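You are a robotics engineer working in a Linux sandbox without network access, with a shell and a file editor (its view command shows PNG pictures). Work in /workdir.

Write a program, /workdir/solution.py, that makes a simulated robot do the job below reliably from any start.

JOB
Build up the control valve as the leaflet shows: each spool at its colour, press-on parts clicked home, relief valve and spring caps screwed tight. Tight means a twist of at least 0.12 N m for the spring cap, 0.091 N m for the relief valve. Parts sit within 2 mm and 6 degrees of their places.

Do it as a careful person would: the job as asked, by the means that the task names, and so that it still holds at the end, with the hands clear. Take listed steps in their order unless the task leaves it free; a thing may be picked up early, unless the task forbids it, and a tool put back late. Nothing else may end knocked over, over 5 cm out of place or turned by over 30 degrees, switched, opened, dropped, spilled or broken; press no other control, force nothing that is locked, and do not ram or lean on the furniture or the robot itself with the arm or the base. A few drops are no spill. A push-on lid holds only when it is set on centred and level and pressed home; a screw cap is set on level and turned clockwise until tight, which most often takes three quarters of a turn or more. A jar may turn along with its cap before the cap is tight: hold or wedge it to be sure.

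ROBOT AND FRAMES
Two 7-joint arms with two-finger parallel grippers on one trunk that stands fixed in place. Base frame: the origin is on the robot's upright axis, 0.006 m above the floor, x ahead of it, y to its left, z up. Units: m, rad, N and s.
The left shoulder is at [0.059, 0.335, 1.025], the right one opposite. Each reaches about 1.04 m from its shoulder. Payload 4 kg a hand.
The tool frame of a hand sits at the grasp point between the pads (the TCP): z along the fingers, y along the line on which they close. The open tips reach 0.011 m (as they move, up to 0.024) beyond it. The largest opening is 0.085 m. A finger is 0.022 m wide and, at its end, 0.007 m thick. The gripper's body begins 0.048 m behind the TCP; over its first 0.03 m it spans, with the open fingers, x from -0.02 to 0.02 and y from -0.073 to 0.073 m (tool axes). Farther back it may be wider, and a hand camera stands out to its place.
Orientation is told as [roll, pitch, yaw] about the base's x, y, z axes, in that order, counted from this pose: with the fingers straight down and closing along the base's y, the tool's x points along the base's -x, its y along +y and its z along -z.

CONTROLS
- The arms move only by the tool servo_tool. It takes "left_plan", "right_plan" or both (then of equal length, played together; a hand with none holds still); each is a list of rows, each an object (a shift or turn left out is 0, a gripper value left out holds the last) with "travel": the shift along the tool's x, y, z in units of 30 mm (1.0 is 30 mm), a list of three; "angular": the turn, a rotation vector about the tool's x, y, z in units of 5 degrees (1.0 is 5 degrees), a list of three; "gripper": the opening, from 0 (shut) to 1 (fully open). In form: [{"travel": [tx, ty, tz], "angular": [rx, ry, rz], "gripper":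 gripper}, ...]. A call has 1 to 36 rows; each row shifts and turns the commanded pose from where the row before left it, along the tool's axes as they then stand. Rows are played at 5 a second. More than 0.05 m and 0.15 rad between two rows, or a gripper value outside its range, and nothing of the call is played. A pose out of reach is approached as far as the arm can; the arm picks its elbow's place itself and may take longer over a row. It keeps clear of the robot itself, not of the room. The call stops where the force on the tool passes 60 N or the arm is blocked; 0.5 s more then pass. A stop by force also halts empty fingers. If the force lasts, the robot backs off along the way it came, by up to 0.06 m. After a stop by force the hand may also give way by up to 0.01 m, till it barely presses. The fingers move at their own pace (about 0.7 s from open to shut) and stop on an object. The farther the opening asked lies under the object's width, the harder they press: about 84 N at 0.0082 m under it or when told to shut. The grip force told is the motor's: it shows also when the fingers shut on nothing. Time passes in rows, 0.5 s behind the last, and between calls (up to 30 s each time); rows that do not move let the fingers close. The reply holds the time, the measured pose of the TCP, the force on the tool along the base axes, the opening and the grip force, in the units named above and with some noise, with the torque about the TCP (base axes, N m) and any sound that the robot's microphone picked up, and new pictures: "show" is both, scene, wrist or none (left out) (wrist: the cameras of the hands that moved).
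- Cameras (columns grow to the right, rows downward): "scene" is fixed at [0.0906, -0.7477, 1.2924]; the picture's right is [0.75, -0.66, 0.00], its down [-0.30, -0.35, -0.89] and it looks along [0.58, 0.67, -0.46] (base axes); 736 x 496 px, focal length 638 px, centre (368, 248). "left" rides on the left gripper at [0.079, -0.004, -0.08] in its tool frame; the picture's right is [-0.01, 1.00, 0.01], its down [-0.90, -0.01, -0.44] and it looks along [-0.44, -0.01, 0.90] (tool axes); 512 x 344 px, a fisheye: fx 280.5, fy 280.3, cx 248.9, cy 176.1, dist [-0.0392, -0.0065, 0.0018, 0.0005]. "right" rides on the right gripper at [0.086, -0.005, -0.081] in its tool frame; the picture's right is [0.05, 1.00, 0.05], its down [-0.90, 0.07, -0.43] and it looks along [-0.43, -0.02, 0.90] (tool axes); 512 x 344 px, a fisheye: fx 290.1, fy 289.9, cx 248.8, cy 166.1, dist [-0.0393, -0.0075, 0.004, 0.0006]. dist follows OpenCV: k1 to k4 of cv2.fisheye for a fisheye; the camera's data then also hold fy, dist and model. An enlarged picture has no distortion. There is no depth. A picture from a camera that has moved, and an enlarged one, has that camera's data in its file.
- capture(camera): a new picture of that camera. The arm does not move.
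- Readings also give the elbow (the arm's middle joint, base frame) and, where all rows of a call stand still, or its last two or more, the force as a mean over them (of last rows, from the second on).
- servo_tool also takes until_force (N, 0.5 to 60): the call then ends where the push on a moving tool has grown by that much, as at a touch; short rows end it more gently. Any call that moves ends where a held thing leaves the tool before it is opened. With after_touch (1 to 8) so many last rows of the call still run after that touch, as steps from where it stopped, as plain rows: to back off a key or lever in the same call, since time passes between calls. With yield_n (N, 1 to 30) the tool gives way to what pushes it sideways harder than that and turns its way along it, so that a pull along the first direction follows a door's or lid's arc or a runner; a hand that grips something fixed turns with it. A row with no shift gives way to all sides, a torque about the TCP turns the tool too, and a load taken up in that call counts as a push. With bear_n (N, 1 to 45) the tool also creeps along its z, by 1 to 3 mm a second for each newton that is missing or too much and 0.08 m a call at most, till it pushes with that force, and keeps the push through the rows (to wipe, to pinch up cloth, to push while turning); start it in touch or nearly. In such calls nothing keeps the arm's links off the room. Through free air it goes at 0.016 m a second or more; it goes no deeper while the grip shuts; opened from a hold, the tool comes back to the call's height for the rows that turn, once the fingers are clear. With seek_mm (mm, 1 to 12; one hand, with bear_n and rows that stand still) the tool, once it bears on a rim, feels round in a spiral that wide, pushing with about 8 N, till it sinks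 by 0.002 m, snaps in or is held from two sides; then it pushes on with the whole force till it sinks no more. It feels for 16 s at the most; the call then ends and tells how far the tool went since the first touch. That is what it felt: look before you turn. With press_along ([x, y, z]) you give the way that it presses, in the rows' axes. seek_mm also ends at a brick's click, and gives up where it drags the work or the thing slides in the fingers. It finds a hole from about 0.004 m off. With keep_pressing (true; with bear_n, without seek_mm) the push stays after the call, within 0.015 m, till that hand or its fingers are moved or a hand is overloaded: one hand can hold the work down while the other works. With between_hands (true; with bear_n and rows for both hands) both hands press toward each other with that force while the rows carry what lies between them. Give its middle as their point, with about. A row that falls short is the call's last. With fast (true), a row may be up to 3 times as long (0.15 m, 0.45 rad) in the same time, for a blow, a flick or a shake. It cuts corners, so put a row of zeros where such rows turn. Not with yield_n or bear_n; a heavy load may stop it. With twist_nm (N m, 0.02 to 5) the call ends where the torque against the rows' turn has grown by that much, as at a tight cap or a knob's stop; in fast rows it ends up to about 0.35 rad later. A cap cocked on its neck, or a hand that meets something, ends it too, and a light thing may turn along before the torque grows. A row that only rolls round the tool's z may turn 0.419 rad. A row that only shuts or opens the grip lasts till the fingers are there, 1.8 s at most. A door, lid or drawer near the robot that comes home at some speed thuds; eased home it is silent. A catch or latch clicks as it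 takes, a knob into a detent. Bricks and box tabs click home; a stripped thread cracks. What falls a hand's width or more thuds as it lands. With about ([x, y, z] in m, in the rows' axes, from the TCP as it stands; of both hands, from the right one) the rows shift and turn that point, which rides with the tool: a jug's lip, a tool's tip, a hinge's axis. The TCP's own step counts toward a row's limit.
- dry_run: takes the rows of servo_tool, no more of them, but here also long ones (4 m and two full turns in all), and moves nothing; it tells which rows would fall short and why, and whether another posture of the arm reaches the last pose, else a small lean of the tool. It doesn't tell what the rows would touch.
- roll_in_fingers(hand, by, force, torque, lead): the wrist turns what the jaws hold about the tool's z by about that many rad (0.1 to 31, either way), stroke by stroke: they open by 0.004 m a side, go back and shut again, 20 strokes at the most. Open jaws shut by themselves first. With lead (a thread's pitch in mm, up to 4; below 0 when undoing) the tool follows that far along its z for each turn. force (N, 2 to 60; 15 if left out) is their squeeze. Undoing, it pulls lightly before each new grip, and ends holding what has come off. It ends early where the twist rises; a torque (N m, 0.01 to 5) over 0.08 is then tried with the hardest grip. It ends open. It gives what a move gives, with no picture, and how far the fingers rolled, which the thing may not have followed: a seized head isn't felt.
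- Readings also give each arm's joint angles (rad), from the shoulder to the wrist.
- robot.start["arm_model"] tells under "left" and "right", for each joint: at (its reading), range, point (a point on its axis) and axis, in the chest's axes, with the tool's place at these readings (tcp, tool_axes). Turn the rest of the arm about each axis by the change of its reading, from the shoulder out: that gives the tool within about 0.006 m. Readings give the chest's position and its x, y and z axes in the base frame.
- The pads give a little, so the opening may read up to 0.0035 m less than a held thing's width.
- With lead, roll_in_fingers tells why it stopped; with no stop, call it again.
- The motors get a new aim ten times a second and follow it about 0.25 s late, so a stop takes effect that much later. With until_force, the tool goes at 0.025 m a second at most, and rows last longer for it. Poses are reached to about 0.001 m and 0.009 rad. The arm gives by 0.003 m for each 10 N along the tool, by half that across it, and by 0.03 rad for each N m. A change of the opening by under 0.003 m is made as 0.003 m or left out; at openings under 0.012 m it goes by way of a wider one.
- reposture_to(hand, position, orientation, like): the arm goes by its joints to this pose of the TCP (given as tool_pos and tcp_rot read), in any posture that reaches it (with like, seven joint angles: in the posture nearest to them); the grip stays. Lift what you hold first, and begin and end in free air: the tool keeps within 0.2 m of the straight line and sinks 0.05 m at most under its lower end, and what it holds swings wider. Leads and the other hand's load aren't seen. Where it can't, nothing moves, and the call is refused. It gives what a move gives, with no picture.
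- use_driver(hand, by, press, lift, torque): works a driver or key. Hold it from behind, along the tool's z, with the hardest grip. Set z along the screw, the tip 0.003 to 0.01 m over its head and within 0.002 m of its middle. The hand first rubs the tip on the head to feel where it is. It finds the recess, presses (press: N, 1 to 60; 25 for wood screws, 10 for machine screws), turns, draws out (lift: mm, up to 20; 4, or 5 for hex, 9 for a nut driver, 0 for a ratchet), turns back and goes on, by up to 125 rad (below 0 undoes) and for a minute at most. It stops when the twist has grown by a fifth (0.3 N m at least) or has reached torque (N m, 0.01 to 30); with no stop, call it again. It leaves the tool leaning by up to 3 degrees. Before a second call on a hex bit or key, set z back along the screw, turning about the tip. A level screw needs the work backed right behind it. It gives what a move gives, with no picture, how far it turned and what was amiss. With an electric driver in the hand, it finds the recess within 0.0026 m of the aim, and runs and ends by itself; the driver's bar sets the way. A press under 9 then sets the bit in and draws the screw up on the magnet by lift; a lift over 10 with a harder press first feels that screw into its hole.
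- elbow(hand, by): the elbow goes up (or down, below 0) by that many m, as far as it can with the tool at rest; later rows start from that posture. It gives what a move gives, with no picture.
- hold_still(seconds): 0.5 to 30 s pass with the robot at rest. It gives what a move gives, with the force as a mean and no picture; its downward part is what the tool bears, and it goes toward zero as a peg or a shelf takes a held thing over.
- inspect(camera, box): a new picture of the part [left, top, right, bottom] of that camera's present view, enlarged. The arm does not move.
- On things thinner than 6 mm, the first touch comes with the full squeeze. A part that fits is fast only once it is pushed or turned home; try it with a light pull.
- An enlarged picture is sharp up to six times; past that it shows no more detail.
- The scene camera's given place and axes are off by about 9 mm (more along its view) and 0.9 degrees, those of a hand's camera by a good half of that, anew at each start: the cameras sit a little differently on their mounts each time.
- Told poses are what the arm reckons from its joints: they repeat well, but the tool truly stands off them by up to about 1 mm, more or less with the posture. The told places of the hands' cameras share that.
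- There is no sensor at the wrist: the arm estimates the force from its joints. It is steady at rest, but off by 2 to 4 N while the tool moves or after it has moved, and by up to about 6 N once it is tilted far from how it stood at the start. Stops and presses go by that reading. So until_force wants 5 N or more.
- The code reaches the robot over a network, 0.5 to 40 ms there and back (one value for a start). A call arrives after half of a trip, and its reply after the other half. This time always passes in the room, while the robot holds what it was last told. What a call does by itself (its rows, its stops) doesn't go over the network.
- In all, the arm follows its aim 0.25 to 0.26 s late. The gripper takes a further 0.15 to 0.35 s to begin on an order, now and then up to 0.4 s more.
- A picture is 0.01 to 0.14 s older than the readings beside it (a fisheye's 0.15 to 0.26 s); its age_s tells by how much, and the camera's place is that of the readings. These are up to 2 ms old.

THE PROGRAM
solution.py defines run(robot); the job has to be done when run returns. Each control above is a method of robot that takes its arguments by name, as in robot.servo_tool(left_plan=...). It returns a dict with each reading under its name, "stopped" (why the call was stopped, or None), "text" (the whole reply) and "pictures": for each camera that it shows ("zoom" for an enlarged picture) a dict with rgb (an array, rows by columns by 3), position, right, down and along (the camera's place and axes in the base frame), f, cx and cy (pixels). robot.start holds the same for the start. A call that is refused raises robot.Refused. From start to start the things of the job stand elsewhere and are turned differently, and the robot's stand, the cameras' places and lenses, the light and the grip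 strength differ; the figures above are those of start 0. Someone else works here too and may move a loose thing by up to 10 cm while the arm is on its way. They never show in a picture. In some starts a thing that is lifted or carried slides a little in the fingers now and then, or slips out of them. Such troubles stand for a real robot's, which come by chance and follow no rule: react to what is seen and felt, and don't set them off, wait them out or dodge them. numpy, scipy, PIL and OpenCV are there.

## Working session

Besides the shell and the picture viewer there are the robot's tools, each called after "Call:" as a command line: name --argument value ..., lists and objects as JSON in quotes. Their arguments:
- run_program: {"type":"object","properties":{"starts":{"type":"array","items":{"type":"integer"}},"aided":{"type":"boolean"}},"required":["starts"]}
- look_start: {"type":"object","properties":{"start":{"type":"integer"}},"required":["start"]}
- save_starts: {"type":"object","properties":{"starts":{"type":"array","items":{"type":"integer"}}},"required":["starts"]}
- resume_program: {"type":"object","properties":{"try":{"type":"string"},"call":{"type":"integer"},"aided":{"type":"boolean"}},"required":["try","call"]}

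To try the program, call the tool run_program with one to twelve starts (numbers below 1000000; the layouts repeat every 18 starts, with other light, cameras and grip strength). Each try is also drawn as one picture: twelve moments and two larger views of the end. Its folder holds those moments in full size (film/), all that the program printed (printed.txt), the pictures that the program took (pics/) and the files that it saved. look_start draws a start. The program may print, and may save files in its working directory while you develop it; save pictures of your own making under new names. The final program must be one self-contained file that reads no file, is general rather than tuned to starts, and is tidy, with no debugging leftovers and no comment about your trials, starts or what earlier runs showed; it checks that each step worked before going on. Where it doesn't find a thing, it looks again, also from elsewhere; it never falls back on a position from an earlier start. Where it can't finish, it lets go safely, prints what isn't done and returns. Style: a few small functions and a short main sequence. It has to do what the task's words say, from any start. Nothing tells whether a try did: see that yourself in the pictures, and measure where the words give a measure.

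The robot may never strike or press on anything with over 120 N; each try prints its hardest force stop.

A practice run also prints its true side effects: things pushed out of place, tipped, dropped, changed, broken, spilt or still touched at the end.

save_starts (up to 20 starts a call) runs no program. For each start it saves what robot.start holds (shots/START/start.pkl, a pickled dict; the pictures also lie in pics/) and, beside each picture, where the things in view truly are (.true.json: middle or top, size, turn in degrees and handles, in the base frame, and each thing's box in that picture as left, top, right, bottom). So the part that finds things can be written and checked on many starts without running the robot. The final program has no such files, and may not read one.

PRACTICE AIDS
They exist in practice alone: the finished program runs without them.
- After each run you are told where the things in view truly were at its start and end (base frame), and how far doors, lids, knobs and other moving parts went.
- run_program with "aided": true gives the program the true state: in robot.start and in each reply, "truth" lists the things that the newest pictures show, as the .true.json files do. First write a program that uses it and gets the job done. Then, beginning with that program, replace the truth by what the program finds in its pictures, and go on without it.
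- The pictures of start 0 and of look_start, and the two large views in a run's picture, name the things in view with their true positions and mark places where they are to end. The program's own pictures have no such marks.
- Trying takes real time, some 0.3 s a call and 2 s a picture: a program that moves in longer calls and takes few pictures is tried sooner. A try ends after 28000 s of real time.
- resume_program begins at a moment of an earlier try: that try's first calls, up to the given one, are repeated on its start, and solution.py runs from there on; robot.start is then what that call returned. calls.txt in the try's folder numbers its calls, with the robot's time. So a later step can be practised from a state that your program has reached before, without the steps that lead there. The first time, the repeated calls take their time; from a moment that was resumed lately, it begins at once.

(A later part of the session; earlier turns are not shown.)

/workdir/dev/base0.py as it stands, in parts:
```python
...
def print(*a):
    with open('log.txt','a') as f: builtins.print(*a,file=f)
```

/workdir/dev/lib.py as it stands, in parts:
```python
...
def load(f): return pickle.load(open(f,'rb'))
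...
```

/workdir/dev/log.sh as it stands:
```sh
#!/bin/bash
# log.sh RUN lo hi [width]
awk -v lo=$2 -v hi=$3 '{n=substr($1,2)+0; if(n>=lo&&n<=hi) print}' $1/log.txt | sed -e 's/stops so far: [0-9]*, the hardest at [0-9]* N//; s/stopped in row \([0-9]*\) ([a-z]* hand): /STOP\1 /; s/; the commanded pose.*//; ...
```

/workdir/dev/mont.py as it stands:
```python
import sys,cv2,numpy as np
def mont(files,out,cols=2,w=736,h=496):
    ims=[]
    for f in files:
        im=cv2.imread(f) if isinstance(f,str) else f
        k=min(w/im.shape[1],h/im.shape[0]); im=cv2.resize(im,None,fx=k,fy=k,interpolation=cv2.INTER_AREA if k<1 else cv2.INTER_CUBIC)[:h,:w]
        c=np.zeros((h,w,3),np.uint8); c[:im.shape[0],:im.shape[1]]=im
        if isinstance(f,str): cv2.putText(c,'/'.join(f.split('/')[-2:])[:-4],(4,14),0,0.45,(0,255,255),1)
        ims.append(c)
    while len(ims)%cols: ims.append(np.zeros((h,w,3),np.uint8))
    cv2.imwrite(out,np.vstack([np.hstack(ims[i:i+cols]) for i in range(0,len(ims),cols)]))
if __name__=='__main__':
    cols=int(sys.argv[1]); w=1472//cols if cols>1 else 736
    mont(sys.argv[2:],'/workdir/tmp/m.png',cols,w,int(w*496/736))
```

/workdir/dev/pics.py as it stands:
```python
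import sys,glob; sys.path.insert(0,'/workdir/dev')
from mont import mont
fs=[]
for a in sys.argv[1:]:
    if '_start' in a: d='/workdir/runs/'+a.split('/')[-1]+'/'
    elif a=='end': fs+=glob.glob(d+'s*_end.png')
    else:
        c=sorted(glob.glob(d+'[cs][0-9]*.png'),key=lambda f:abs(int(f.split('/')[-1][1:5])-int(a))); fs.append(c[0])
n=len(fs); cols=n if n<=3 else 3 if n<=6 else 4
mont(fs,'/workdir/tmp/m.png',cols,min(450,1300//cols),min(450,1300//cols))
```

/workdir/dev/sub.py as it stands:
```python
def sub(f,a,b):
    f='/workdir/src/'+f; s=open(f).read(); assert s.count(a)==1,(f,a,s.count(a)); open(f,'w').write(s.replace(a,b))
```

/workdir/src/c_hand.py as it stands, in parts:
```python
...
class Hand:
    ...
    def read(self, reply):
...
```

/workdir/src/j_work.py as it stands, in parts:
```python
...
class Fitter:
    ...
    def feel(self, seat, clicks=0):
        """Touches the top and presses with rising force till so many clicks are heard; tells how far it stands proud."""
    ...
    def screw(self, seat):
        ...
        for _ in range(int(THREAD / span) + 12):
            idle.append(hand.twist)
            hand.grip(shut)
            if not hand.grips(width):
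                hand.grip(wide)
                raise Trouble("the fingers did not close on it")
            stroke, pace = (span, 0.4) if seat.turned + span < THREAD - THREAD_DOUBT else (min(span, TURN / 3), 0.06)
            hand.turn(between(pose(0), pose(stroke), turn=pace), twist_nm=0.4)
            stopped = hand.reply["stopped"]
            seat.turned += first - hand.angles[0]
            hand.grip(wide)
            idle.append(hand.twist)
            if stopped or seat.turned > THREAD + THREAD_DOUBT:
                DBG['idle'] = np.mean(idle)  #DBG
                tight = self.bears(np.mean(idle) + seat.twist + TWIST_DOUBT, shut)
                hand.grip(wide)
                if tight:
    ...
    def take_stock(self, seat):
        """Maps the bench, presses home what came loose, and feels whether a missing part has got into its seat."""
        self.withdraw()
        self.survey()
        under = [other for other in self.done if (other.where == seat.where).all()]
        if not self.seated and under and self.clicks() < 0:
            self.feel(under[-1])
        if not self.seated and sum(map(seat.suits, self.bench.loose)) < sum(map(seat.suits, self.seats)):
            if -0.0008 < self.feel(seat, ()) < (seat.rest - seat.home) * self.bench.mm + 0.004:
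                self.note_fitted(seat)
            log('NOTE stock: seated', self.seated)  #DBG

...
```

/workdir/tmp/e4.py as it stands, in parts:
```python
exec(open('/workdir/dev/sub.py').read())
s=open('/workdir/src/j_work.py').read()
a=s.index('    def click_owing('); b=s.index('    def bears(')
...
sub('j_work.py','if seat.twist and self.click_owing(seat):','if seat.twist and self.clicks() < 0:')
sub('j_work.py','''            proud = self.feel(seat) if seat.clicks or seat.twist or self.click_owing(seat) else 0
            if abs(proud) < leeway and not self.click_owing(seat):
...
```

```bash
cd /workdir && python3 - <<'E'
exec(open('/workdir/dev/sub.py').read())
sub('j_work.py','self.feel(seat, ())','self.feel(seat)')
sub('j_work.py','stopped = hand.reply["stopped"]','stopped = hand.stopped')
E
echo 71; bash dev/log.sh runs/032_start71 362 385 260; echo 86;  bash dev/log.sh runs/032_start86 520 540 260; echo 81; bash dev/log.sh runs/032_start81 278 296 260
```

```text
71
#362 751s gripped in hand [0.2156 0.125 0.0197] 0.38 w 0.0208 ('spring retainer', [0.753, -0.33, 0.744], [0.737, 0.75], 0, -167.0) [0.7538 -0.3299 0.7441]
#365 756s carried in hand [0.1534 0.2333 0.0132] 0.36 w 0.0208 ('spring retainer', [0.548, 0.004, 0.921], [0.914, 0.927], 0, -167.0) [0.549 0.0046 0.921 ]
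#366 758s foot off [0.1468 -0.0844 -20.9233]
#367 760s [lower 0.9132] r p=[0.5482 0.0043 0.923 ] a=[3.665 0.046 -0.076] F=[-1.2 0.1 1.1] Tz=0.07 w=0.0208 gf=21.9 STOP6 force
#367 760s set down 0.8 True
#371 766s [lower 0.9232] r p=[0.5501 0.0052 0.931 ] a=[3.665 0.001 -0.002] F=[-1.1 -1.6 -0.1] Tz=0.0 w=0.0 gf=47.2 STOP5 force
#372 768s [press 15] r p=[0.5489 0.0047 0.9306] a=[3.665 0.01 -0.014] F=[0.9 -0.8 15. ] Tz=-0.11 w=0.0 gf=47.5
#373 770s [press 25] r p=[0.5487 0.0047 0.9304] a=[3.665 0.015 -0.022] F=[0.5 -1.8 25.7] Tz=-0.13 w=0.0 gf=46.8
#374 772s [HEARD] heard: snap right ['right_plan', 'bear_n', 'press_along']
#374 772s [press 35] r p=[0.5489 0.0046 0.9297] a=[3.663 0.016 -0.029] F=[2.7 -0.8 36. ] Tz=-0.03 w=0.0 gf=47.0 heard: snap
#375 773s [HEARD] heard: pop right ['right_plan']
#375 773s [follow miss 7.1] r p=[0.5473 0.0033 0.9375] a=[3.665 0. -0.001] F=[-1.4 -1.5 -0.3] Tz=-0.04 w=0.0 gf=45.6 heard: pop
#375 773s felt 0.5 clicked False
#378 778s [HEARD] heard: snap right ['right_plan', 'until_force']
#378 778s [lower 0.9232] r p=[0.5501 0.0051 0.9296] a=[3.665 0. -0.001] F=[-2. -1.1 0.9] Tz=0.1 w=0.0 gf=46.0 heard: snap STOP5 force
#379 778s felt 0.4 clicked True
#379 778s ===== spring cap
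#379 778s MOVE spring cap right cost 6.7 lean -40 hc 0.0 | [0.645 -0.314 0.757] ax [-0.7 -0.8 0. ] yaw 4.00 tilt 50 c 2.6 fall 0 open 16 | [0.554 -0.056 0.886] ax [0. 0. 1.] yaw 5.50 tilt -40 c 4.1 fall 0 open 16
#382 787s identify [0.6454 -0.3141] 1 | spring cap 0 0.79 | spring cap 0 0.61 | spring cap 1 0.36
#382 787s seen [0.375 -0.125 0. ] [-0.6504 -0.7596 0. ] ('red-collared spool', [0.559, -0.117, 0.832], [0.762, 0.901], 0, -91.0)
#382 787s MOVE spring cap right cost 6.6 lean -40 hc 0.0 | [0.646 -0.314 0.757] ax [-0.7 -0.8 0. ] yaw 4.00 tilt 50 c 2.5 fall 0 open 16 | [0.554 -0.056 0.886] ax [0. 0. 1.] yaw 5.50 tilt -40 c 4.1 fall 0 open 16
#385 796s [lower 0.7660] r p=[0.63 -0.3323 0.7663] a=[4.001 0.66 -0.573] F=[-3.1 -0.9 -2. ] Tz=-0.27 w=0.0548 gf=0.0
86
#520 1098s gripped in hand [0.1768 0.1767 0. ] 0.4 w 0.0187 ('spring retainer', [0.452, -0.24, 0.739], [0.734, 0.745], 0, -7.0) [0.4525 -0.2408 0.7396]
#523 1103s carried in hand [0.7955 -0.0885 0. ] 0.33 w 0.0187 ('spring retainer', [0.581, -0.134, 0.901], [0.895, 0.907], 0, -7.0) [0.5812 -0.1342 0.9014]
#524 1104s foot off [-0.3356 0.2187 -20.2336]
#525 1106s [lower 0.8935] r p=[0.5814 -0.1337 0.9032] a=[2.356 0. -0. ] F=[0.1 1.1 -0.9] Tz=-0.01 w=0.0187 gf=21.6 STOP6 force
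#525 1106s set down 0.7 True
#529 1112s [lower 0.9037] r p=[0.5819 -0.1337 0.9114] a=[2.356 -0.001 0.001] F=[0.3 0.6 0. ] Tz=-0.14 w=0.0 gf=66.7 STOP5 force
#530 1114s [press 15] r p=[0.581 -0.1342 0.9109] a=[2.358 0.005 -0.012] F=[0.6 1. 15.3] Tz=-0.11 w=0.0 gf=66.4
#531 1116s [press 25] r p=[0.5813 -0.1339 0.9106] a=[2.356 0.01 -0.02 ] F=[-0.2 0.2 26.1] Tz=-0.15 w=0.0 gf=66.3
#532 1118s [HEARD] heard: snap right ['right_plan', 'bear_n', 'press_along']
#532 1118s [press 35] r p=[0.581 -0.1342 0.9096] a=[2.356 0.013 -0.03 ] F=[0.7 -0.5 35.8] Tz=-0.01 w=0.0 gf=66.7 heard: snap
#533 1119s [HEARD] heard: pop right ['right_plan']
#533 1119s [follow miss 5.4] r p=[0.5795 -0.1345 0.9196] a=[2.356 0. -0. ] F=[1.1 0.4 -1.7] Tz=-0.07 w=0.0 gf=58.5 heard: pop
#533 1119s felt -0.1 clicked False
#536 1124s [HEARD] heard: snap right ['right_plan', 'until_force']
#536 1124s [lower 0.9037] r p=[0.5813 -0.1335 0.91 ] a=[2.356 -0.001 0.001] F=[1. 0.6 -0.6] Tz=-0.07 w=0.0 gf=66.5 heard: snap STOP5 force
#537 1124s felt 0.3 clicked True
#537 1124s ===== spring cap
#537 1124s MOVE spring cap right cost 5.8 lean -30 hc 0.0 | [0.681 -0.42 0.751] ax [-0.4 -0.9 0. ] yaw 4.35 tilt 60 c 3.5 fall 0 open 16 | [0.582 -0.189 0.869] ax [0. 0. 1.] yaw 1.83 tilt -30 c 2.3 fall 0 open 16
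#540 1136s identify [0.6806 -0.4197] 1 | spring cap 0 0.82 | spring cap 0 0.66 | spring cap 1 0.36
#540 1136s seen [-0.375 1. 0. ] [-0.3572 -0.934 0. ] ('red-collared spool', [0.583, -0.245, 0.819], [0.756, 0.882], 0, 139.0)
#540 1136s MOVE spring cap right cost 5.7 lean -30 hc 0.0 | [0.68 -0.419 0.751] ax [-0.4 -0.9 0. ] yaw 4.35 tilt 60 c 3.4 fall 0 open 16 | [0.582 -0.189 0.869] ax [0. 0. 1.] yaw 4.97 tilt -30 c 2.3 fall 0 open 16
81
#279 580s [lower 0.7732] r p=[0.4813 0.3572 0.7736] a=[3.11 -0.033 -1.048] F=[1.3 0.7 4.6] Tz=-0.11 w=0.0268 gf=0.0
#280 581s [gripped 0.0113 off [-0.6641 -0. -0.0819]] r p=[0.4813 0.3574 0.7737] a=[3.11 -0.033 -1.048] F=[1.4 1.4 4.8] Tz=-0.1 w=0.0112 gf=60.7
#281 581s gripped in hand [-0.2976 0.8943 -0.5176] 0.31 w 0.0112 ('red-collared spool', [0.544, 0.356, 0.758], [0.743, 0.774], 88, -89.0) [0.544 0.3554 0.759 ]
#284 589s carried in hand [-0.2203 -1.1243 0.1248] 0.32 w 0.0112 ('red-collared spool', [0.596, -0.088, 0.936], [0.872, 1.0], 2, -124.0) [0.5949 -0.0892 0.9361]
#285 591s foot off [0.4182 0.2949 -101.1309]
#286 592s [lower 0.8885] r p=[0.5956 -0.1037 0.9861] a=[1.568 0.523 0. ] F=[0.5 1.6 2. ] Tz=0.37 w=0.0112 gf=60.0 STOP5 force
#287 602s [HEARD] heard: pop right ['right_plan', 'bear_n', 'press_along', 'seek_mm']
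#287 602s [seek 8] r p=[0.596 -0.1063 0.9564] a=[1.576 0.522 0.011] F=[2.3 3.3 -1.7] Tz=0.18 w=0.0112 gf=59.8 went: [0.0007, -0.0024, -0.0297] heard: pop STOP8 it sank and bears again, or is held from two sides
#288 604s [lower 0.8885] r p=[0.596 -0.1058 0.9506] a=[1.578 0.522 0.01 ] F=[3.1 3.5 0.7] Tz=0.33 w=0.0112 gf=59.8 STOP3 force
#289 609s [seek 15] r p=[0.5961 -0.1036 0.8979] a=[1.587 0.511 0.017] F=[0.7 -0.1 2.2] Tz=0.17 w=0.0112 gf=59.5 went: [0.0, 0.0023, -0.051] STOP8 it sank and bears again, or is held from two sides
#290 610s [lower 0.8885] r p=[0.5961 -0.1035 0.8979] a=[1.587 0.511 0.017] F=[1.3 0.1 2.2] Tz=0.2 w=0.0112 gf=60.1 STOP2 force
#290 610s set down 0.4 True
#294 617s [lower 0.9162] r p=[0.5949 -0.0887 0.9219] a=[1.592 0. -0. ] F=[3.5 -0.5 4.7] Tz=0.06 w=0.0 gf=68.0 STOP5 force
#295 619s [press 15] r p=[0.595 -0.0889 0.9218] a=[1.592 0.004 -0.007] F=[2.3 -0.5 15.1] Tz=0.06 w=0.0 gf=84.4
#296 622s [HEARD] heard: snap right ['right_plan', 'bear_n', 'press_along']
#296 622s [press 25] r p=[0.5945 -0.0887 0.9219] a=[1.592 0.005 -0.016] F=[2.3 -1. 24.8] Tz=0.04 w=0.0 gf=84.7 heard: snap
```

```bash
cd /workdir && echo 88; bash dev/log.sh runs/032_start88 100 145 300; echo 59; bash dev/log.sh runs/032_start59 478 496 300
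```

```text
88
#102 214s [lower 0.8753] r p=[0.5987 -0.1622 0.8812] a=[3.142 0.002 0. ] F=[0.9 -1.5 1.3] Tz=-0.13 w=0.0 gf=69.6 STOP5 force
#103 214s felt -0.1 clicked True
#103 214s ===== port plug
#103 214s MOVE port plug right cost 11.3 lean -95 hc 0.0 | [0.508 -0.186 0.752] ax [0.4 -0.9 0. ] yaw 5.09 tilt -5 c 0.8 fall 0 open 16 | [0.664 -0.49 0.752] ax [-0.7 -0.7 0. ] yaw 3.93 tilt -5 c 10.5 fall 0 open 16
#106 227s identify [0.508 -0.1865] 1 | port plug 0 0.62 | port plug 1 0.57 | port plug 0 0.55
#106 227s seen [-1.5 1. 0. ] [0.3518 -0.9361 0. ] ('port plug', [0.507, -0.187, 0.752], [0.736, 0.767], 108, 139.0)
#106 227s MOVE port plug right cost 11.2 lean -95 hc 0.0 | [0.507 -0.185 0.752] ax [0.4 -0.9 0. ] yaw 5.07 tilt -5 c 0.7 fall 0 open 16 | [0.664 -0.49 0.752] ax [-0.7 -0.7 0. ] yaw 3.93 tilt -5 c 10.5 fall 0 open 16
#108 237s [lower 0.7724] r p=[0.5014 -0.1712 0.7716] a=[5.073 -0.083 -0.031] F=[1. 0.4 0.2] Tz=-0.05 w=0.032 gf=0.2
#109 238s [gripped 0.0155 off [-0.2247 -0. -0.7793]] r p=[0.5014 -0.1713 0.7716] a=[5.073 -0.083 -0.031] F=[1. 0.3 0.2] Tz=-0.05 w=0.0156 gf=19.8
#110 238s gripped in hand [-0.9605 -0.6311 0.0857] 0.23 w 0.0156 ('port plug', [0.508, -0.189, 0.752], [0.737, 0.767], 108, 141.0) [0.5068 -0.1855 0.7524]
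#113 243s carried in hand [-1.6735 -0.0854 0.1426] 0.23 w 0.0156 ('port plug', [0.661, -0.492, 0.767], [0.752, 0.782], 108, 75.0) [0.6642 -0.4898 0.7673]
#114 244s foot off [-0.2429 -0.1982 -15.0645]
#115 246s [lower 0.7626] r p=[0.675 -0.4792 0.7706] a=[3.925 -0.061 0.062] F=[0.5 -0.2 2.1] Tz=-0.1 w=0.0156 gf=19.1 STOP5 force
#115 246s set down -1.0 True
#116 247s MOVE port plug right cost 7.2 lean -30 hc 0.7 | [0.664 -0.49 0.752] ax [-0.7 -0.7 0. ] yaw 3.93 tilt 60 c 4.1 fall 0 open 16 | [0.604 -0.052 0.847] ax [0. 0. 1.] yaw 5.50 tilt -30 c 3.1 fall 0 open 16
#119 258s identify [0.664 -0.49 ] 1 | port plug 0 0.59 | port plug 0 0.56 | port plug 1 0.49
#119 258s seen [-3.125 -2.75 0. ] [-0.7374 -0.6755 0. ] ('port plug', [0.661, -0.493, 0.751], [0.736, 0.767], 108, 75.0)
#119 258s MOVE port plug right cost 7.3 lean -30 hc 0.7 | [0.661 -0.493 0.752] ax [-0.7 -0.7 0. ] yaw 3.88 tilt 60 c 4.1 fall 0 open 16 | [0.604 -0.052 0.847] ax [0. 0. 1.] yaw 5.50 tilt -30 c 3.1 fall 0 open 16
#122 269s [lower 0.7661] r p=[0.6428 -0.5099 0.766 ] a=[3.88 0.702 -0.773] F=[2.9 1.1 -0.1] Tz=0.05 w=0.0284 gf=0.1
#123 271s [gripped 0.0134 off [-0.0329 -0. -0.4865]] r p=[0.6427 -0.5102 0.7662] a=[3.889 0.709 -0.767] F=[2.7 0.9 -0.2] Tz=-0.14 w=0.0132 gf=15.7
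#124 271s gripped in hand [-1.5429 0.7374 -2.6512] 0.3 w 0.0132 ('port plug', [0.661, -0.493, 0.752], [0.736, 0.767], 108, 74.0) [0.661 -0.4933 0.7526]
#125 277s [follow miss 89.6] r p=[0.6002 -0.1049 0.9161] a=[5.287 -0.226 -0.426] F=[-0.4 0.3 1. ] Tz=0.02 w=0.0132 gf=15.8 right hand out of reach, approached as far as the arm can: row 26 (row 26: joint 1 at its end (1 is at the shoulder); short by 0.016 m and 0.07 rad)
#125 277s TROUBLE port plug the right arm was stopped on its way
#128 284s carried in hand [-0.5118 -0.9212 -0.8832] 0.26 w 0.0132 ('port plug', [0.66, -0.492, 0.766], [0.751, 0.781], 108, 73.0) [0.6597 -0.4926 0.7669]
#129 285s foot off [0.2105 0.1782 -14.5732]
#130 287s [lower 0.7569] r p=[0.6422 -0.5092 0.7657] a=[3.878 0.705 -0.781] F=[2.3 1.1 -1. ] Tz=-0.03 w=0.0132 gf=16.0 STOP5 force
#130 287s set down -0.2 True
#136 300s [follow miss 8.0] r p=[0.7403 -0.1665 1.0883] a=[3.365 0.067 -0.291] F=[0.3 0.6 0.2] Tz=0.03 w=0.0852 gf=0.0 right hand out of reach, approached as far as the arm can: row 7 (row 7: joint 1 at its end (1 is at the shoulder); short by 0.008 m and 0.0 rad)
#137 301s [follow miss 6.6] r p=[0.7417 -0.167 1.0884] a=[3.366 0.067 -0.292] F=[0.1 0.7 0. ] Tz=-0.17 w=0.0852 gf=0.0 right hand out of reach, approached as far as the arm can: row 1 (row 1: joint 1 at its end (1 is at the shoulder); short by 0.006 m and 0.0 rad)
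#138 302s [follow miss 5.8] r p=[0.7435 -0.1672 1.0881] a=[3.364 0.074 -0.298] F=[0.8 0.6 0. ] Tz=-0.2 w=0.0852 gf=0.0 right hand out of reach, approached as far as the arm can: row 1 (row 1: joint 1 at its end (1 is at the shoulder); short by 0.005 m and 0.0 rad)
#138 302s TROUBLE port plug the right arm was stopped on its way
#141 307s [follow miss 10.2] r p=[0.7393 -0.166 1.0879] a=[3.377 0.065 -0.284] F=[1. -0.7 -0.5] Tz=-0.2 w=0.0852 gf=0.0 right hand out of reach, approached as far as the arm can: row 7 (row 7: joint 1 at its end (1 is at the shoulder); short by 0.008 m and 0.0 rad)
#142 307s [follow miss 6.1] r p=[0.7431 -0.1666 1.0887] a=[3.367 0.067 -0.303] F=[0.4 0.3 0.1] Tz=-0.27 w=0.0852 gf=0.0 right hand out of reach, approached as far as the arm can: row 1 (row 1: joint 1 at its end (1 is at the shoulder); short by 0.006 m and 0.0 rad)
#143 308s [follow miss 5.4] r p=[0.744 -0.1674 1.0886] a=[3.367 0.067 -0.303] F=[0.5 0.9 0. ] Tz=0.01 w=0.0852 gf=0.0 right hand out of reach, approached as far as the arm can: row 1 (row 1: joint 1 at its end (1 is at the shoulder); short by 0.004 m and 0.017 rad)
#143 308s TROUBLE port plug the right arm was stopped on its way
59
#478 1039s identify [0.7608 -0.0196] 1 | spring cap 0 0.78 | spring cap 0 0.66 | spring cap 1 0.34
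#478 1039s seen [0.75 -0.75 0. ] [0.1805 -0.9836 0. ] ('red-collared spool', [0.655, 0.025, 0.839], [0.772, 0.905], 0, -128.0)
#478 1039s MOVE spring cap right cost 13.8 lean 10 hc 2.0 | [0.762 -0.02 0.768] ax [0.2 -1. 0. ] yaw 3.32 tilt 10 c 2.6 fall 0 open 16 | [0.58 -0.25 0.768] ax [-1. 0. 0.] yaw 1.57 tilt 10 c 11.2 fall 0 open 16
#480 1047s [lower 0.7796] r p=[0.7593 -0.0203 0.7797] a=[3.323 0.035 -0.173] F=[0.2 0.5 -0.8] Tz=0.22 w=0.078 gf=0.0
#481 1049s [gripped 0.0615 off [-0.0028 0. 0.1484]] r p=[0.7593 -0.0204 0.7797] a=[3.323 0.034 -0.173] F=[0. 0.4 -1. ] Tz=0.22 w=0.0611 gf=37.2
#482 1049s gripped in hand [0.0544 0.3914 0.0089] 0.38 w 0.0611 ('red-collared spool', [0.655, 0.025, 0.839], [0.772, 0.905], 0, -128.0) [0.7614 -0.02 0.7676]
#484 1054s [follow miss 6.3] r p=[0.5794 -0.2472 0.8003] a=[1.566 -0.178 0.001] F=[0.7 0.1 10.6] Tz=-0.1 w=0.0616 gf=38.5
#485 1055s [follow miss 6.2] r p=[0.5796 -0.2472 0.8001] a=[1.567 -0.178 0.005] F=[-4.6 1.6 21.8] Tz=-0.16 w=0.0616 gf=38.9
#485 1055s TROUBLE spring cap the right arm was stopped on its way
#486 1059s [follow miss 5.0] r p=[0.7592 -0.0225 0.7982] a=[3.324 0.032 -0.182] F=[-4. -3.2 14.4] Tz=-0.02 w=0.0611 gf=38.8
#487 1060s [follow miss 4.7] r p=[0.7615 -0.0217 0.7979] a=[3.326 0.029 -0.179] F=[-4. -4.8 16.1] Tz=0.15 w=0.0611 gf=39.1
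#488 1060s carried in hand [-3.5569 0.9805 -0.647 ] 0.14 w 0.0611 ('red-collared spool', [0.655, 0.025, 0.839], [0.772, 0.905], 0, -128.0) [0.7637 -0.0213 0.7858]
#489 1062s foot off [-2.0248 0.4611 -17.9376]
#490 1063s [lower 0.7707] r p=[0.761 -0.0216 0.7975] a=[3.328 0.032 -0.184] F=[-1.2 -1. 1.6] Tz=0.14 w=0.0611 gf=38.9 STOP3 force
#491 1080s [seek 8] r p=[0.7611 -0.0224 0.7974] a=[3.326 0.033 -0.194] F=[0.1 -1.8 7.9] Tz=0.2 w=0.0611 gf=38.7 went: [-0.0005, -0.0013, -0.0001]
#492 1081s [lower 0.7707] r p=[0.7602 -0.0228 0.7975] a=[3.326 0.028 -0.188] F=[0. -1.2 0.9] Tz=0.31 w=0.0611 gf=38.4 STOP3 force
#493 1098s [seek 15] r p=[0.7595 -0.0246 0.7971] a=[3.313 0.028 -0.199] F=[1.7 0.6 6. ] Tz=0.17 w=0.0611 gf=39.1 went: [0.0002, -0.0009, -0.0002]
#494 1099s [lower 0.7707] r p=[0.7584 -0.0257 0.7973] a=[3.326 0.028 -0.188] F=[-0.7 -1.3 1.2] Tz=0.05 w=0.0611 gf=38.9 STOP3 force
#494 1099s set down 17.6 True
#496 1106s [follow miss 15.6] r p=[0.3707 -0.6077 1.0584] a=[4.698 -0.002 0.012] F=[-0.1 -2.2 0.4] Tz=0.2 w=0.0775 gf=0.0
```

```bash
cd /workdir && python3 dev/pics.py 032_start59 482 488 032_start72 109 032_start81 390 413 032_start87 562; echo 72; bash dev/log.sh runs/032_start72 103 113 300;  bash dev/log.sh runs/032_start72 250 262 300; echo 81; bash dev/log.sh runs/032_start81 385 414 300; ls runs/032_start88 | grep -v '^c0' | head -30; sed -n '100,126p' runs/032_start88/calls.txt | cut -c1-200
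```

```text
72
#103 222s [HEARD] heard: snap right ['right_plan', 'bear_n', 'press_along']
#103 222s [press 25] r p=[0.6349 -0.1076 0.8704] a=[3.148 0.011 -0.021] F=[-0.6 -2.4 26.6] Tz=0.13 w=0.0 gf=33.5 heard: snap
#104 222s [follow miss 5.2] r p=[0.6339 -0.1073 0.8812] a=[3.148 0. -0.003] F=[0.3 1.8 -1.4] Tz=-0.12 w=0.0 gf=35.1
#104 222s felt -0.2 clicked True
#104 222s ===== port plug
#104 222s MOVE port plug right cost 8.2 lean 55 hc 0.4 | [0.572 -0.261 0.745] ax [-0.8 0.6 0. ] yaw 5.63 tilt -35 c 1.7 fall 0 open 16 | [0.57 0.198 0.745] ax [0. 0. 1.] yaw 3.14 tilt 55 c 6.6 fall 0 open 16
#107 236s identify [0.5719 -0.261 ] 1 | port plug 0 0.58 | port plug 0 0.57 | port plug 1 0.56
#107 236s seen [1.5 -0.375 0. ] [0.7878 -0.6159 0. ] ('port plug', [0.572, -0.261, 0.744], [0.727, 0.76], 108, -118.0)
#107 236s MOVE port plug right cost 8.4 lean 60 hc 0.3 | [0.573 -0.261 0.745] ax [0.8 -0.6 0. ] yaw 2.48 tilt -30 c 1.3 fall 0 open 16 | [0.492 0.068 0.745] ax [0. 0. 1.] yaw 4.97 tilt 60 c 7.1 fall 0 open 16
#110 252s [lower 0.7639] r p=[0.5888 -0.2737 0.7639] a=[2.481 0.322 0.417] F=[-0.7 -0.1 2.9] Tz=0.05 w=0.0289 gf=0.0
#111 254s [gripped 0.0129 off [0.8661 -0. -0.4126]] r p=[0.5892 -0.2736 0.764 ] a=[2.481 0.322 0.417] F=[-0.1 -0.6 3.1] Tz=0.03 w=0.0175 gf=28.3
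#112 255s TROUBLE port plug the fingers did not close on it
#250 631s [lower 0.7639] r p=[0.5941 -0.2729 0.7638] a=[2.549 0.297 0.438] F=[2.4 -0.5 2.3] Tz=0.26 w=0.0289 gf=0.1
#251 633s [gripped 0.0129 off [0.4387 -0. -0.2321]] r p=[0.5948 -0.2734 0.7648] a=[2.549 0.297 0.435] F=[1.3 -1.1 3.4] Tz=0.19 w=0.0149 gf=26.5
#252 633s gripped in hand [1.107 -0.5619 -0.6419] 0.23 w 0.0149 ('port plug', [0.574, -0.26, 0.744], [0.727, 0.76], 106, -113.0) [0.5781 -0.262 0.7459]
#255 641s carried in hand [-0.0758 0.0886 -0.1328] 0.22 w 0.0149 ('port plug', [0.492, 0.072, 0.762], [0.747, 0.776], 163, 48.0) [0.4928 0.0704 0.766 ]
#256 642s foot off [-0.0977 0.4769 -20.7434]
#257 644s [lower 0.7566] r p=[0.4971 0.0514 0.771 ] a=[4.972 1.015 0.273] F=[2.9 -4.4 1.4] Tz=0.26 w=0.0149 gf=26.2 STOP6 force
#258 661s [SLIP] r p=[0.4998 0.0445 0.76 ] a=[4.992 1.011 0.292] F=[2.1 -1.7 -1. ] Tz=0.29 w=0.0076 gf=0.0 went: [0.0027, -0.0067, -0.0105] STOP8 the held thing left the tool
#259 662s TROUBLE port plug it slipped out of the fingers
#260 668s [follow miss 3.6] r p=[0.3615 -0.5989 1.057 ] a=[4.69 -0.003 -0.003] F=[1.4 0. -1.4] Tz=0.11 w=0.0057 gf=0.1
81
#385 804s ===== spring
#385 804s MOVE spring right cost 9.3 lean -35 hc 1.4 | [0.566 -0.313 0.758] ax [0.5 0.9 0. ] yaw 1.10 tilt 55 c 4.7 fall 0 open 16 | [0.611 0.021 0.878] ax [0. 0. 1.] yaw 6.02 tilt -35 c 4.6 fall 0 open 16
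#390 826s identify [0.5656 -0.3129] 1 | spring 0 0.49 | spring 1 0.47
#390 826s TROUBLE spring it is no longer where it was
#410 869s rack [0.5112 1.5708 0.706 0.178 ]
#410 869s slot 0.15 0.17 [-0.0009 -0.0023] [0. -0.0078]
#410 869s slot 0.12 0.15 [-0.0019 -0.0008] [-0.0012 0.0054]
#410 869s slot 0.14 0.15 [-0.0029 -0.0008] [-0.0021 0.0026]
#410 869s slot 0.13 0.16 [-0.003 0.0021] [-0.003 0.0067]
#410 869s identify [0.448 0.174] 3 | retainer 1 0.82 | retainer -1 0.66 | retainer 0 0.53
#410 869s identify [0.538 -0.208] 4 | retainer 1 0.88 | retainer -1 0.71 | retainer 0 0.54
#410 869s identify [0.538 0.106] 3 | retainer 1 0.89 | retainer -1 0.71 | retainer 0 0.56
#410 869s identify [0.564 -0.314] 4 | spring 0 0.59 | spring 1 0.47
#410 869s identify [0.664 -0.148] 5 | spring cap 0 0.76 | spring cap 0 0.72 | spring cap -1 0.39
#410 869s identify [0.7 -0.28] 4 | spring cap 0 0.85 | spring cap 0 0.81 | spring cap -1 0.43
#410 869s identify [0.802 -0.342] 3 | spring cap 0 0.77 | spring cap 0 0.74 | spring cap 1 0.49
#410 869s identify [0.874 -0.442] 1 | spring cap 1 0.52 | spring cap -1 0.47 | spring cap 0 0.39
#410 869s identify [0.874 -0.442] 1
#410 869s identify [0.874 -0.442] 1
#410 869s BENCH [0, 0, 0, 0, 0, 1, 3, 3] [('spring', array([0.4, 0.9, 0. ])), ('spring cap', array([0.9, 0.5, 0. ])), ('spring cap', array([-0.3, 1. , 0. ])), ('spring cap', array([-0.7, -0.7, 0. ]))]
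#410 869s MOVE spring right cost 9.6 lean -40 hc 1.4 | [0.565 -0.313 0.758] ax [0.4 0.9 0. ] yaw 1.16 tilt 50 c 4.1 fall 0 open 16 | [0.611 0.021 0.878] ax [0. 0. 1.] yaw 6.02 tilt -40 c 5.5 fall 0 open 16
#413 888s identify [0.5651 -0.3132] 1 | spring 0 0.49 | spring 1 0.47
#413 888s TROUBLE spring it is no longer where it was
bench0.pkl
bench1.pkl
bench2.pkl
calls.txt
film
film.png
log.txt
pics
printed.txt
s0191_v.png
s0192_v.png
s0193_v.png
s0194_v.png
s0195_v.png
s0196_v.png
s0197_end.png
solution.py
100 210.6 s servo_tool
101 211.9 s servo_tool
102 213.8 s servo_tool
103 214.4 s servo_tool
104 225.1 s servo_tool
105 226.8 s servo_tool
106 226.8 s inspect
107 234.5 s servo_tool
108 236.6 s servo_tool
109 237.9 s servo_tool
110 237.9 s inspect
111 241.5 s servo_tool
112 243.2 s servo_tool
113 243.2 s inspect
114 244.5 s servo_tool
115 246.2 s servo_tool
116 247.3 s servo_tool
117 256.3 s servo_tool
118 257.6 s servo_tool
119 257.6 s inspect
120 266.1 s servo_tool
121 267.4 s servo_tool
122 269.3 s servo_tool
123 270.6 s servo_tool
124 270.6 s inspect
125 277.0 s servo_tool
126 281.7 s servo_tool
```

View /workdir/tmp/m.png

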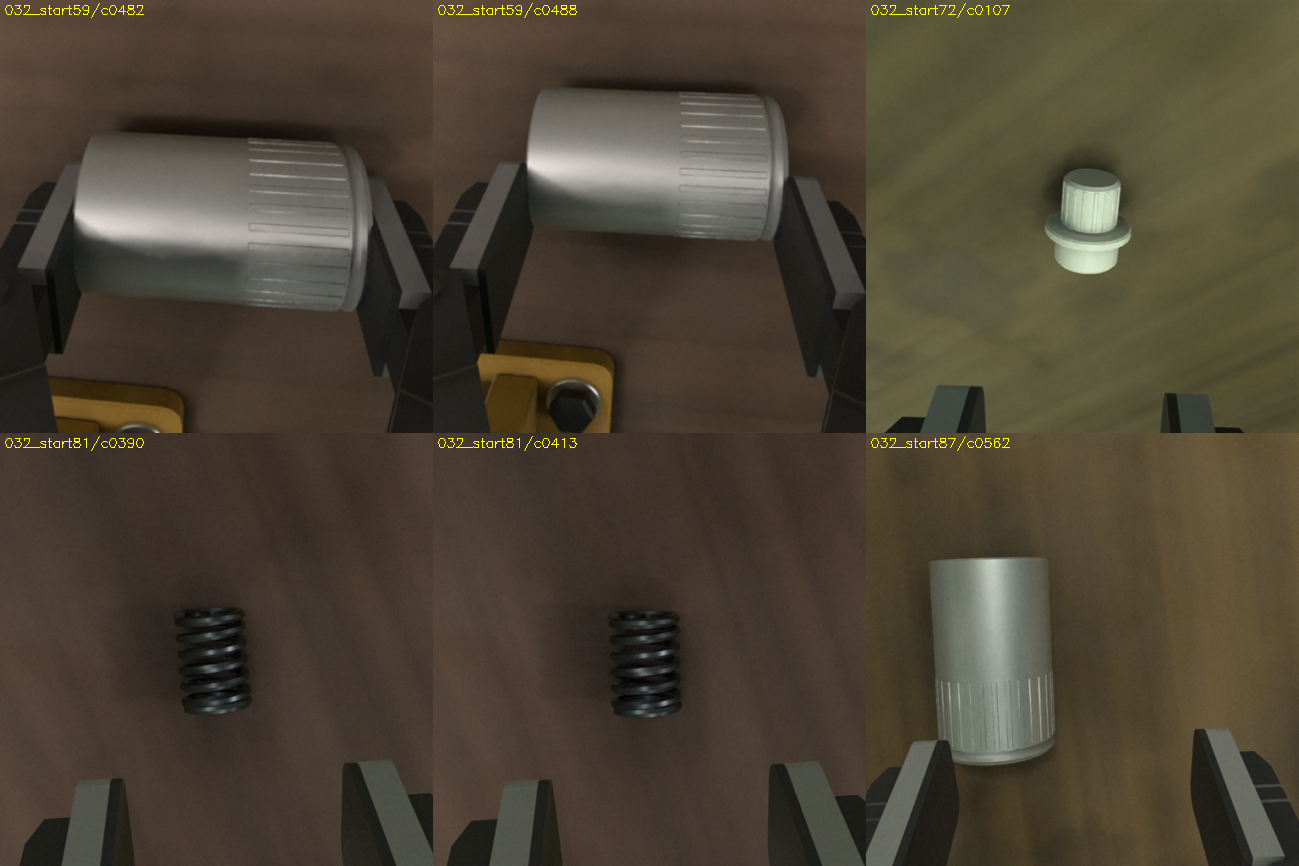

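```bash
cd /workdir && cat > tmp/t30.py <<'E'
exec(open('/workdir/dev/lib.py').read())
d=sys.argv[1]; name=sys.argv[2]; last=None
for f in sorted(glob.glob(f'/workdir/runs/{d}/c0*.pkl')):
    p=load(f); T=sorted((tuple(t['centre']),t['tilt'],t['yaw']) for t in p['truth'] or [] if name in t['name'])
    if T and int(f[-8:-4])>=int(sys.argv[3]): print(f[-8:-4],(p.get('note') or [''])[:2],T)
E
python3 tmp/t30.py 032_start87 'spring cap' 320 | cut -c1-220; bash dev/log.sh runs/032_start87 470 563 260 | grep -v 'turn\]\|wring'
```

```text
#470 1002s [follow miss 4.9] r p=[0.6226 -0.1813 0.9316] a=[2.876 -0.002 0.001] F=[0.6 -1.4 -0.9] Tz=-0.07 w=0.0 gf=44.9
#470 1002s felt 0.1 clicked True
#470 1002s ===== retainer
#470 1002s MOVE retainer left cost 1.0 lean 5 hc 0.0 | [0.709 0.057 0.742] ax [0. 0. 1.] yaw 3.14 tilt 5 c 0.3 fall 0 open 16 | [0.617 -0.123 0.892] ax [0. 0. 1.] yaw 2.36 tilt 5 c 0.7 fall 0 open 16
#475 1015s identify [0.7094 0.0568] 1 | retainer 1 0.77 | retainer -1 0.58 | retainer 0 0.50
#475 1015s seen [1.125 0.5 0. ] [0. 0. 1.] ('spring retainer', [0.71, 0.057, 0.742], [0.736, 0.748], 0, 1.0)
#475 1015s MOVE retainer left cost 0.9 lean 5 hc 0.0 | [0.711 0.057 0.742] ax [0. 0. 1.] yaw 3.14 tilt 5 c 0.3 fall 0 open 16 | [0.617 -0.123 0.892] ax [0. 0. 1.] yaw 2.62 tilt 5 c 0.7 fall 0 open 16
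#477 1020s [lower 0.7635] l p=[0.7094 0.0577 0.7623] a=[3.147 0.005 -0.087] F=[1.5 -0.1 -0.4] Tz=-0.06 w=0.036 gf=0.1
#478 1022s [gripped 0.0201 off [-0.5208 0. -1.2744]] l p=[0.7093 0.0578 0.7621] a=[3.147 0.005 -0.087] F=[1.6 -0.2 -0.3] Tz=-0.08 w=0.0204 gf=23.1
#479 1022s gripped in hand [0.2504 -0.2485 0.0231] 0.41 w 0.0204 ('spring retainer', [0.71, 0.058, 0.742], [0.736, 0.748], 0, 1.0) [0.7104 0.0579 0.7415]
#482 1026s carried in hand [-0.0623 -0.1083 -0.0054] 0.42 w 0.0204 ('spring retainer', [0.618, -0.123, 0.912], [0.906, 0.918], 0, -29.0) [0.6185 -0.1229 0.9116]
#483 1028s foot off [0.3551 -0.0066 -19.2134]
#484 1030s [lower 0.9039] l p=[0.6163 -0.1228 0.9129] a=[2.618 -0.043 -0.075] F=[1.6 0.4 2.1] Tz=0.0 w=0.0204 gf=23.6 STOP6 force
#484 1030s set down 0.0 True
#490 1044s [lower 0.9150] r p=[0.6177 -0.1237 0.9225] a=[4.683 -0.003 0. ] F=[1. -0.9 1.2] Tz=0.24 w=0.0 gf=49.7 STOP5 force
#491 1047s [press 15] r p=[0.6168 -0.1241 0.9222] a=[4.682 0.002 -0.01 ] F=[2.9 -0.2 14.4] Tz=0.18 w=0.0 gf=49.8
#492 1049s [press 25] r p=[0.6166 -0.124 0.922 ] a=[4.681 0.002 -0.019] F=[2.8 -1.4 25.1] Tz=0.19 w=0.0 gf=50.1
#493 1051s [HEARD] heard: snap right ['right_plan', 'bear_n', 'press_along']
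#493 1051s [press 35] r p=[0.6162 -0.1242 0.921 ] a=[4.679 0.006 -0.03 ] F=[7. -1.8 34.6] Tz=0.14 w=0.0 gf=49.4 heard: snap
#494 1052s [follow miss 4.8] r p=[0.6172 -0.1238 0.9315] a=[4.683 -0.002 0. ] F=[1.5 -1. -0.1] Tz=0.04 w=0.0 gf=44.6
#494 1052s felt -0.0 clicked True
#494 1052s ===== spring cap
#494 1052s MOVE spring cap right cost 6.9 lean -35 hc 0.0 | [0.694 -0.28 0.754] ax [0.1 -1. 0. ] yaw 4.83 tilt 55 c 3.8 fall 0 open 16 | [0.623 -0.181 0.879] ax [0. 0. 1.] yaw 5.24 tilt -35 c 3.1 fall 0 open 16
#497 1062s identify [0.6944 -0.2805] 1 | spring cap 0 0.83 | spring cap 0 0.67 | spring cap 1 0.35
#497 1062s seen [0.125 0.75 0. ] [0.1127 -0.9936 0. ] ('red-collared spool', [0.629, -0.24, 0.826], [0.759, 0.893], 0, -80.0)
#497 1062s MOVE spring cap right cost 6.9 lean -35 hc 0.0 | [0.695 -0.28 0.754] ax [0.1 -1. 0. ] yaw 4.83 tilt 55 c 3.8 fall 0 open 16 | [0.623 -0.181 0.879] ax [0. 0. 1.] yaw 5.24 tilt -35 c 3.1 fall 0 open 16
#500 1071s [lower 0.7626] r p=[0.6973 -0.3029 0.7627] a=[4.826 0.952 0.103] F=[-1.5 1.7 0.8] Tz=-0.21 w=0.053 gf=0.0
#501 1073s [gripped 0.0374 off [-0.5127 -0. -0.6779]] r p=[0.6966 -0.3035 0.7623] a=[4.824 0.951 0.101] F=[-1.2 0.9 1.1] Tz=-0.15 w=0.0377 gf=58.5
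#502 1073s gripped in hand [0.4931 0.2195 0.6999] 0.46 w 0.0377 ('red-collared spool', [0.629, -0.24, 0.826], [0.759, 0.893], 0, -80.0) [0.6941 -0.2803 0.7538]
#505 1080s carried in hand [0.6475 -0.1189 -0.4552] 0.28 w 0.0377 ('spring retainer', [0.623, -0.181, 0.891], [0.885, 0.897], 0, 157.0) [0.6228 -0.1817 0.9408]
#506 1082s foot off [0.0281 0.482 -61.7842]
#507 1085s [lower 0.8933] r p=[0.6186 -0.1746 0.9019] a=[5.239 -0.531 -0.308] F=[1.5 0. -2.1] Tz=0.19 w=0.0377 gf=58.9 STOP15 force
#507 1085s set down -0.4 True
#511 1093s [lower 0.9225] r p=[0.6224 -0.1818 0.9223] a=[5.8 0. 0.001] F=[0.7 -0.5 0.6] Tz=0.21 w=0.0496 gf=0.1
#542 1180s TIGHT after 19.6
#545 1185s [lower 0.9228] r p=[0.6229 -0.1813 0.9284] a=[5.016 0.001 -0.002] F=[0.1 -0.9 0.5] Tz=0.27 w=0.0 gf=48.2 STOP5 force
#546 1186s felt -0.4 clicked True
#546 1186s ===== spring cap
#546 1186s MOVE spring cap right cost 14.3 lean 20 hc 2.0 | [0.862 -0.4 0.754] ax [0.2 -1. 0. ] yaw 3.38 tilt 20 c 2.8 fall 0 open 16 | [0.528 0.254 0.754] ax [-0. -1. 0.] yaw 3.14 tilt 20 c 11.4 fall 0 open 16
#549 1196s identify [0.8619 -0.4005] 1 | spring cap 0 0.80 | spring cap 0 0.69 | spring cap 1 0.35
#549 1196s seen [0. 0.25 0. ] [0.2474 -0.9689 0. ] ('red-collared spool', [0.629, -0.24, 0.826], [0.759, 0.893], 0, -80.0)
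#549 1196s MOVE spring cap right cost 14.2 lean 20 hc 2.0 | [0.862 -0.4 0.754] ax [0.2 -1. 0. ] yaw 3.39 tilt 20 c 2.7 fall 0 open 16 | [0.528 0.254 0.754] ax [-0. -1. 0.] yaw 3.14 tilt 20 c 11.5 fall 0 open 16
#551 1204s [lower 0.7653] r p=[0.8582 -0.4013 0.7651] a=[3.392 0.088 -0.337] F=[-0.6 0.4 -0.8] Tz=0.1 w=0.0779 gf=0.1
#552 1206s [gripped 0.0623 off [-0.1261 -0. -0.2833]] r p=[0.8582 -0.4012 0.7653] a=[3.392 0.088 -0.337] F=[-0.5 0.3 -0.7] Tz=0.1 w=0.0619 gf=58.7
#553 1206s gripped in hand [0.1139 0.031 0.0412] 0.5 w 0.0619 ('red-collared spool', [0.629, -0.24, 0.826], [0.759, 0.893], 0, -80.0) [0.8619 -0.4002 0.7544]
#556 1214s carried in hand [0.0013 -0.375 0.0012] 0.46 w 0.0619 ('relief valve', [0.61, -0.064, 0.84], [0.808, 0.873], 0, -15.0) [0.5269 0.2532 0.7682]
#557 1215s foot off [0.1803 -0.6366 -14.1699]
#558 1217s [lower 0.7561] r p=[0.5247 0.2546 0.7654] a=[3.144 0.003 -0.351] F=[-1. -0.6 -0.3] Tz=0.13 w=0.0619 gf=58.7 STOP5 force
#558 1217s set down 0.3 True
#559 1218s MOVE spring cap right cost 5.9 lean -30 hc 0.0 | [0.528 0.254 0.754] ax [-0. -1. 0.] yaw 4.71 tilt 60 c 3.5 fall 0 open 16 | [0.63 -0.24 0.879] ax [0. 0. 1.] yaw 1.57 tilt -30 c 2.4 fall 0 open 16
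#562 1229s identify [0.528 0.254] 1
#562 1229s TROUBLE spring cap it is no longer where it was
#563 1235s [follow miss 4.7] r p=[0.3592 -0.5978 1.0583] a=[4.683 -0.005 0.002] F=[0.8 -1. -0.7] Tz=0.09 w=0.0537 gf=0.1
```

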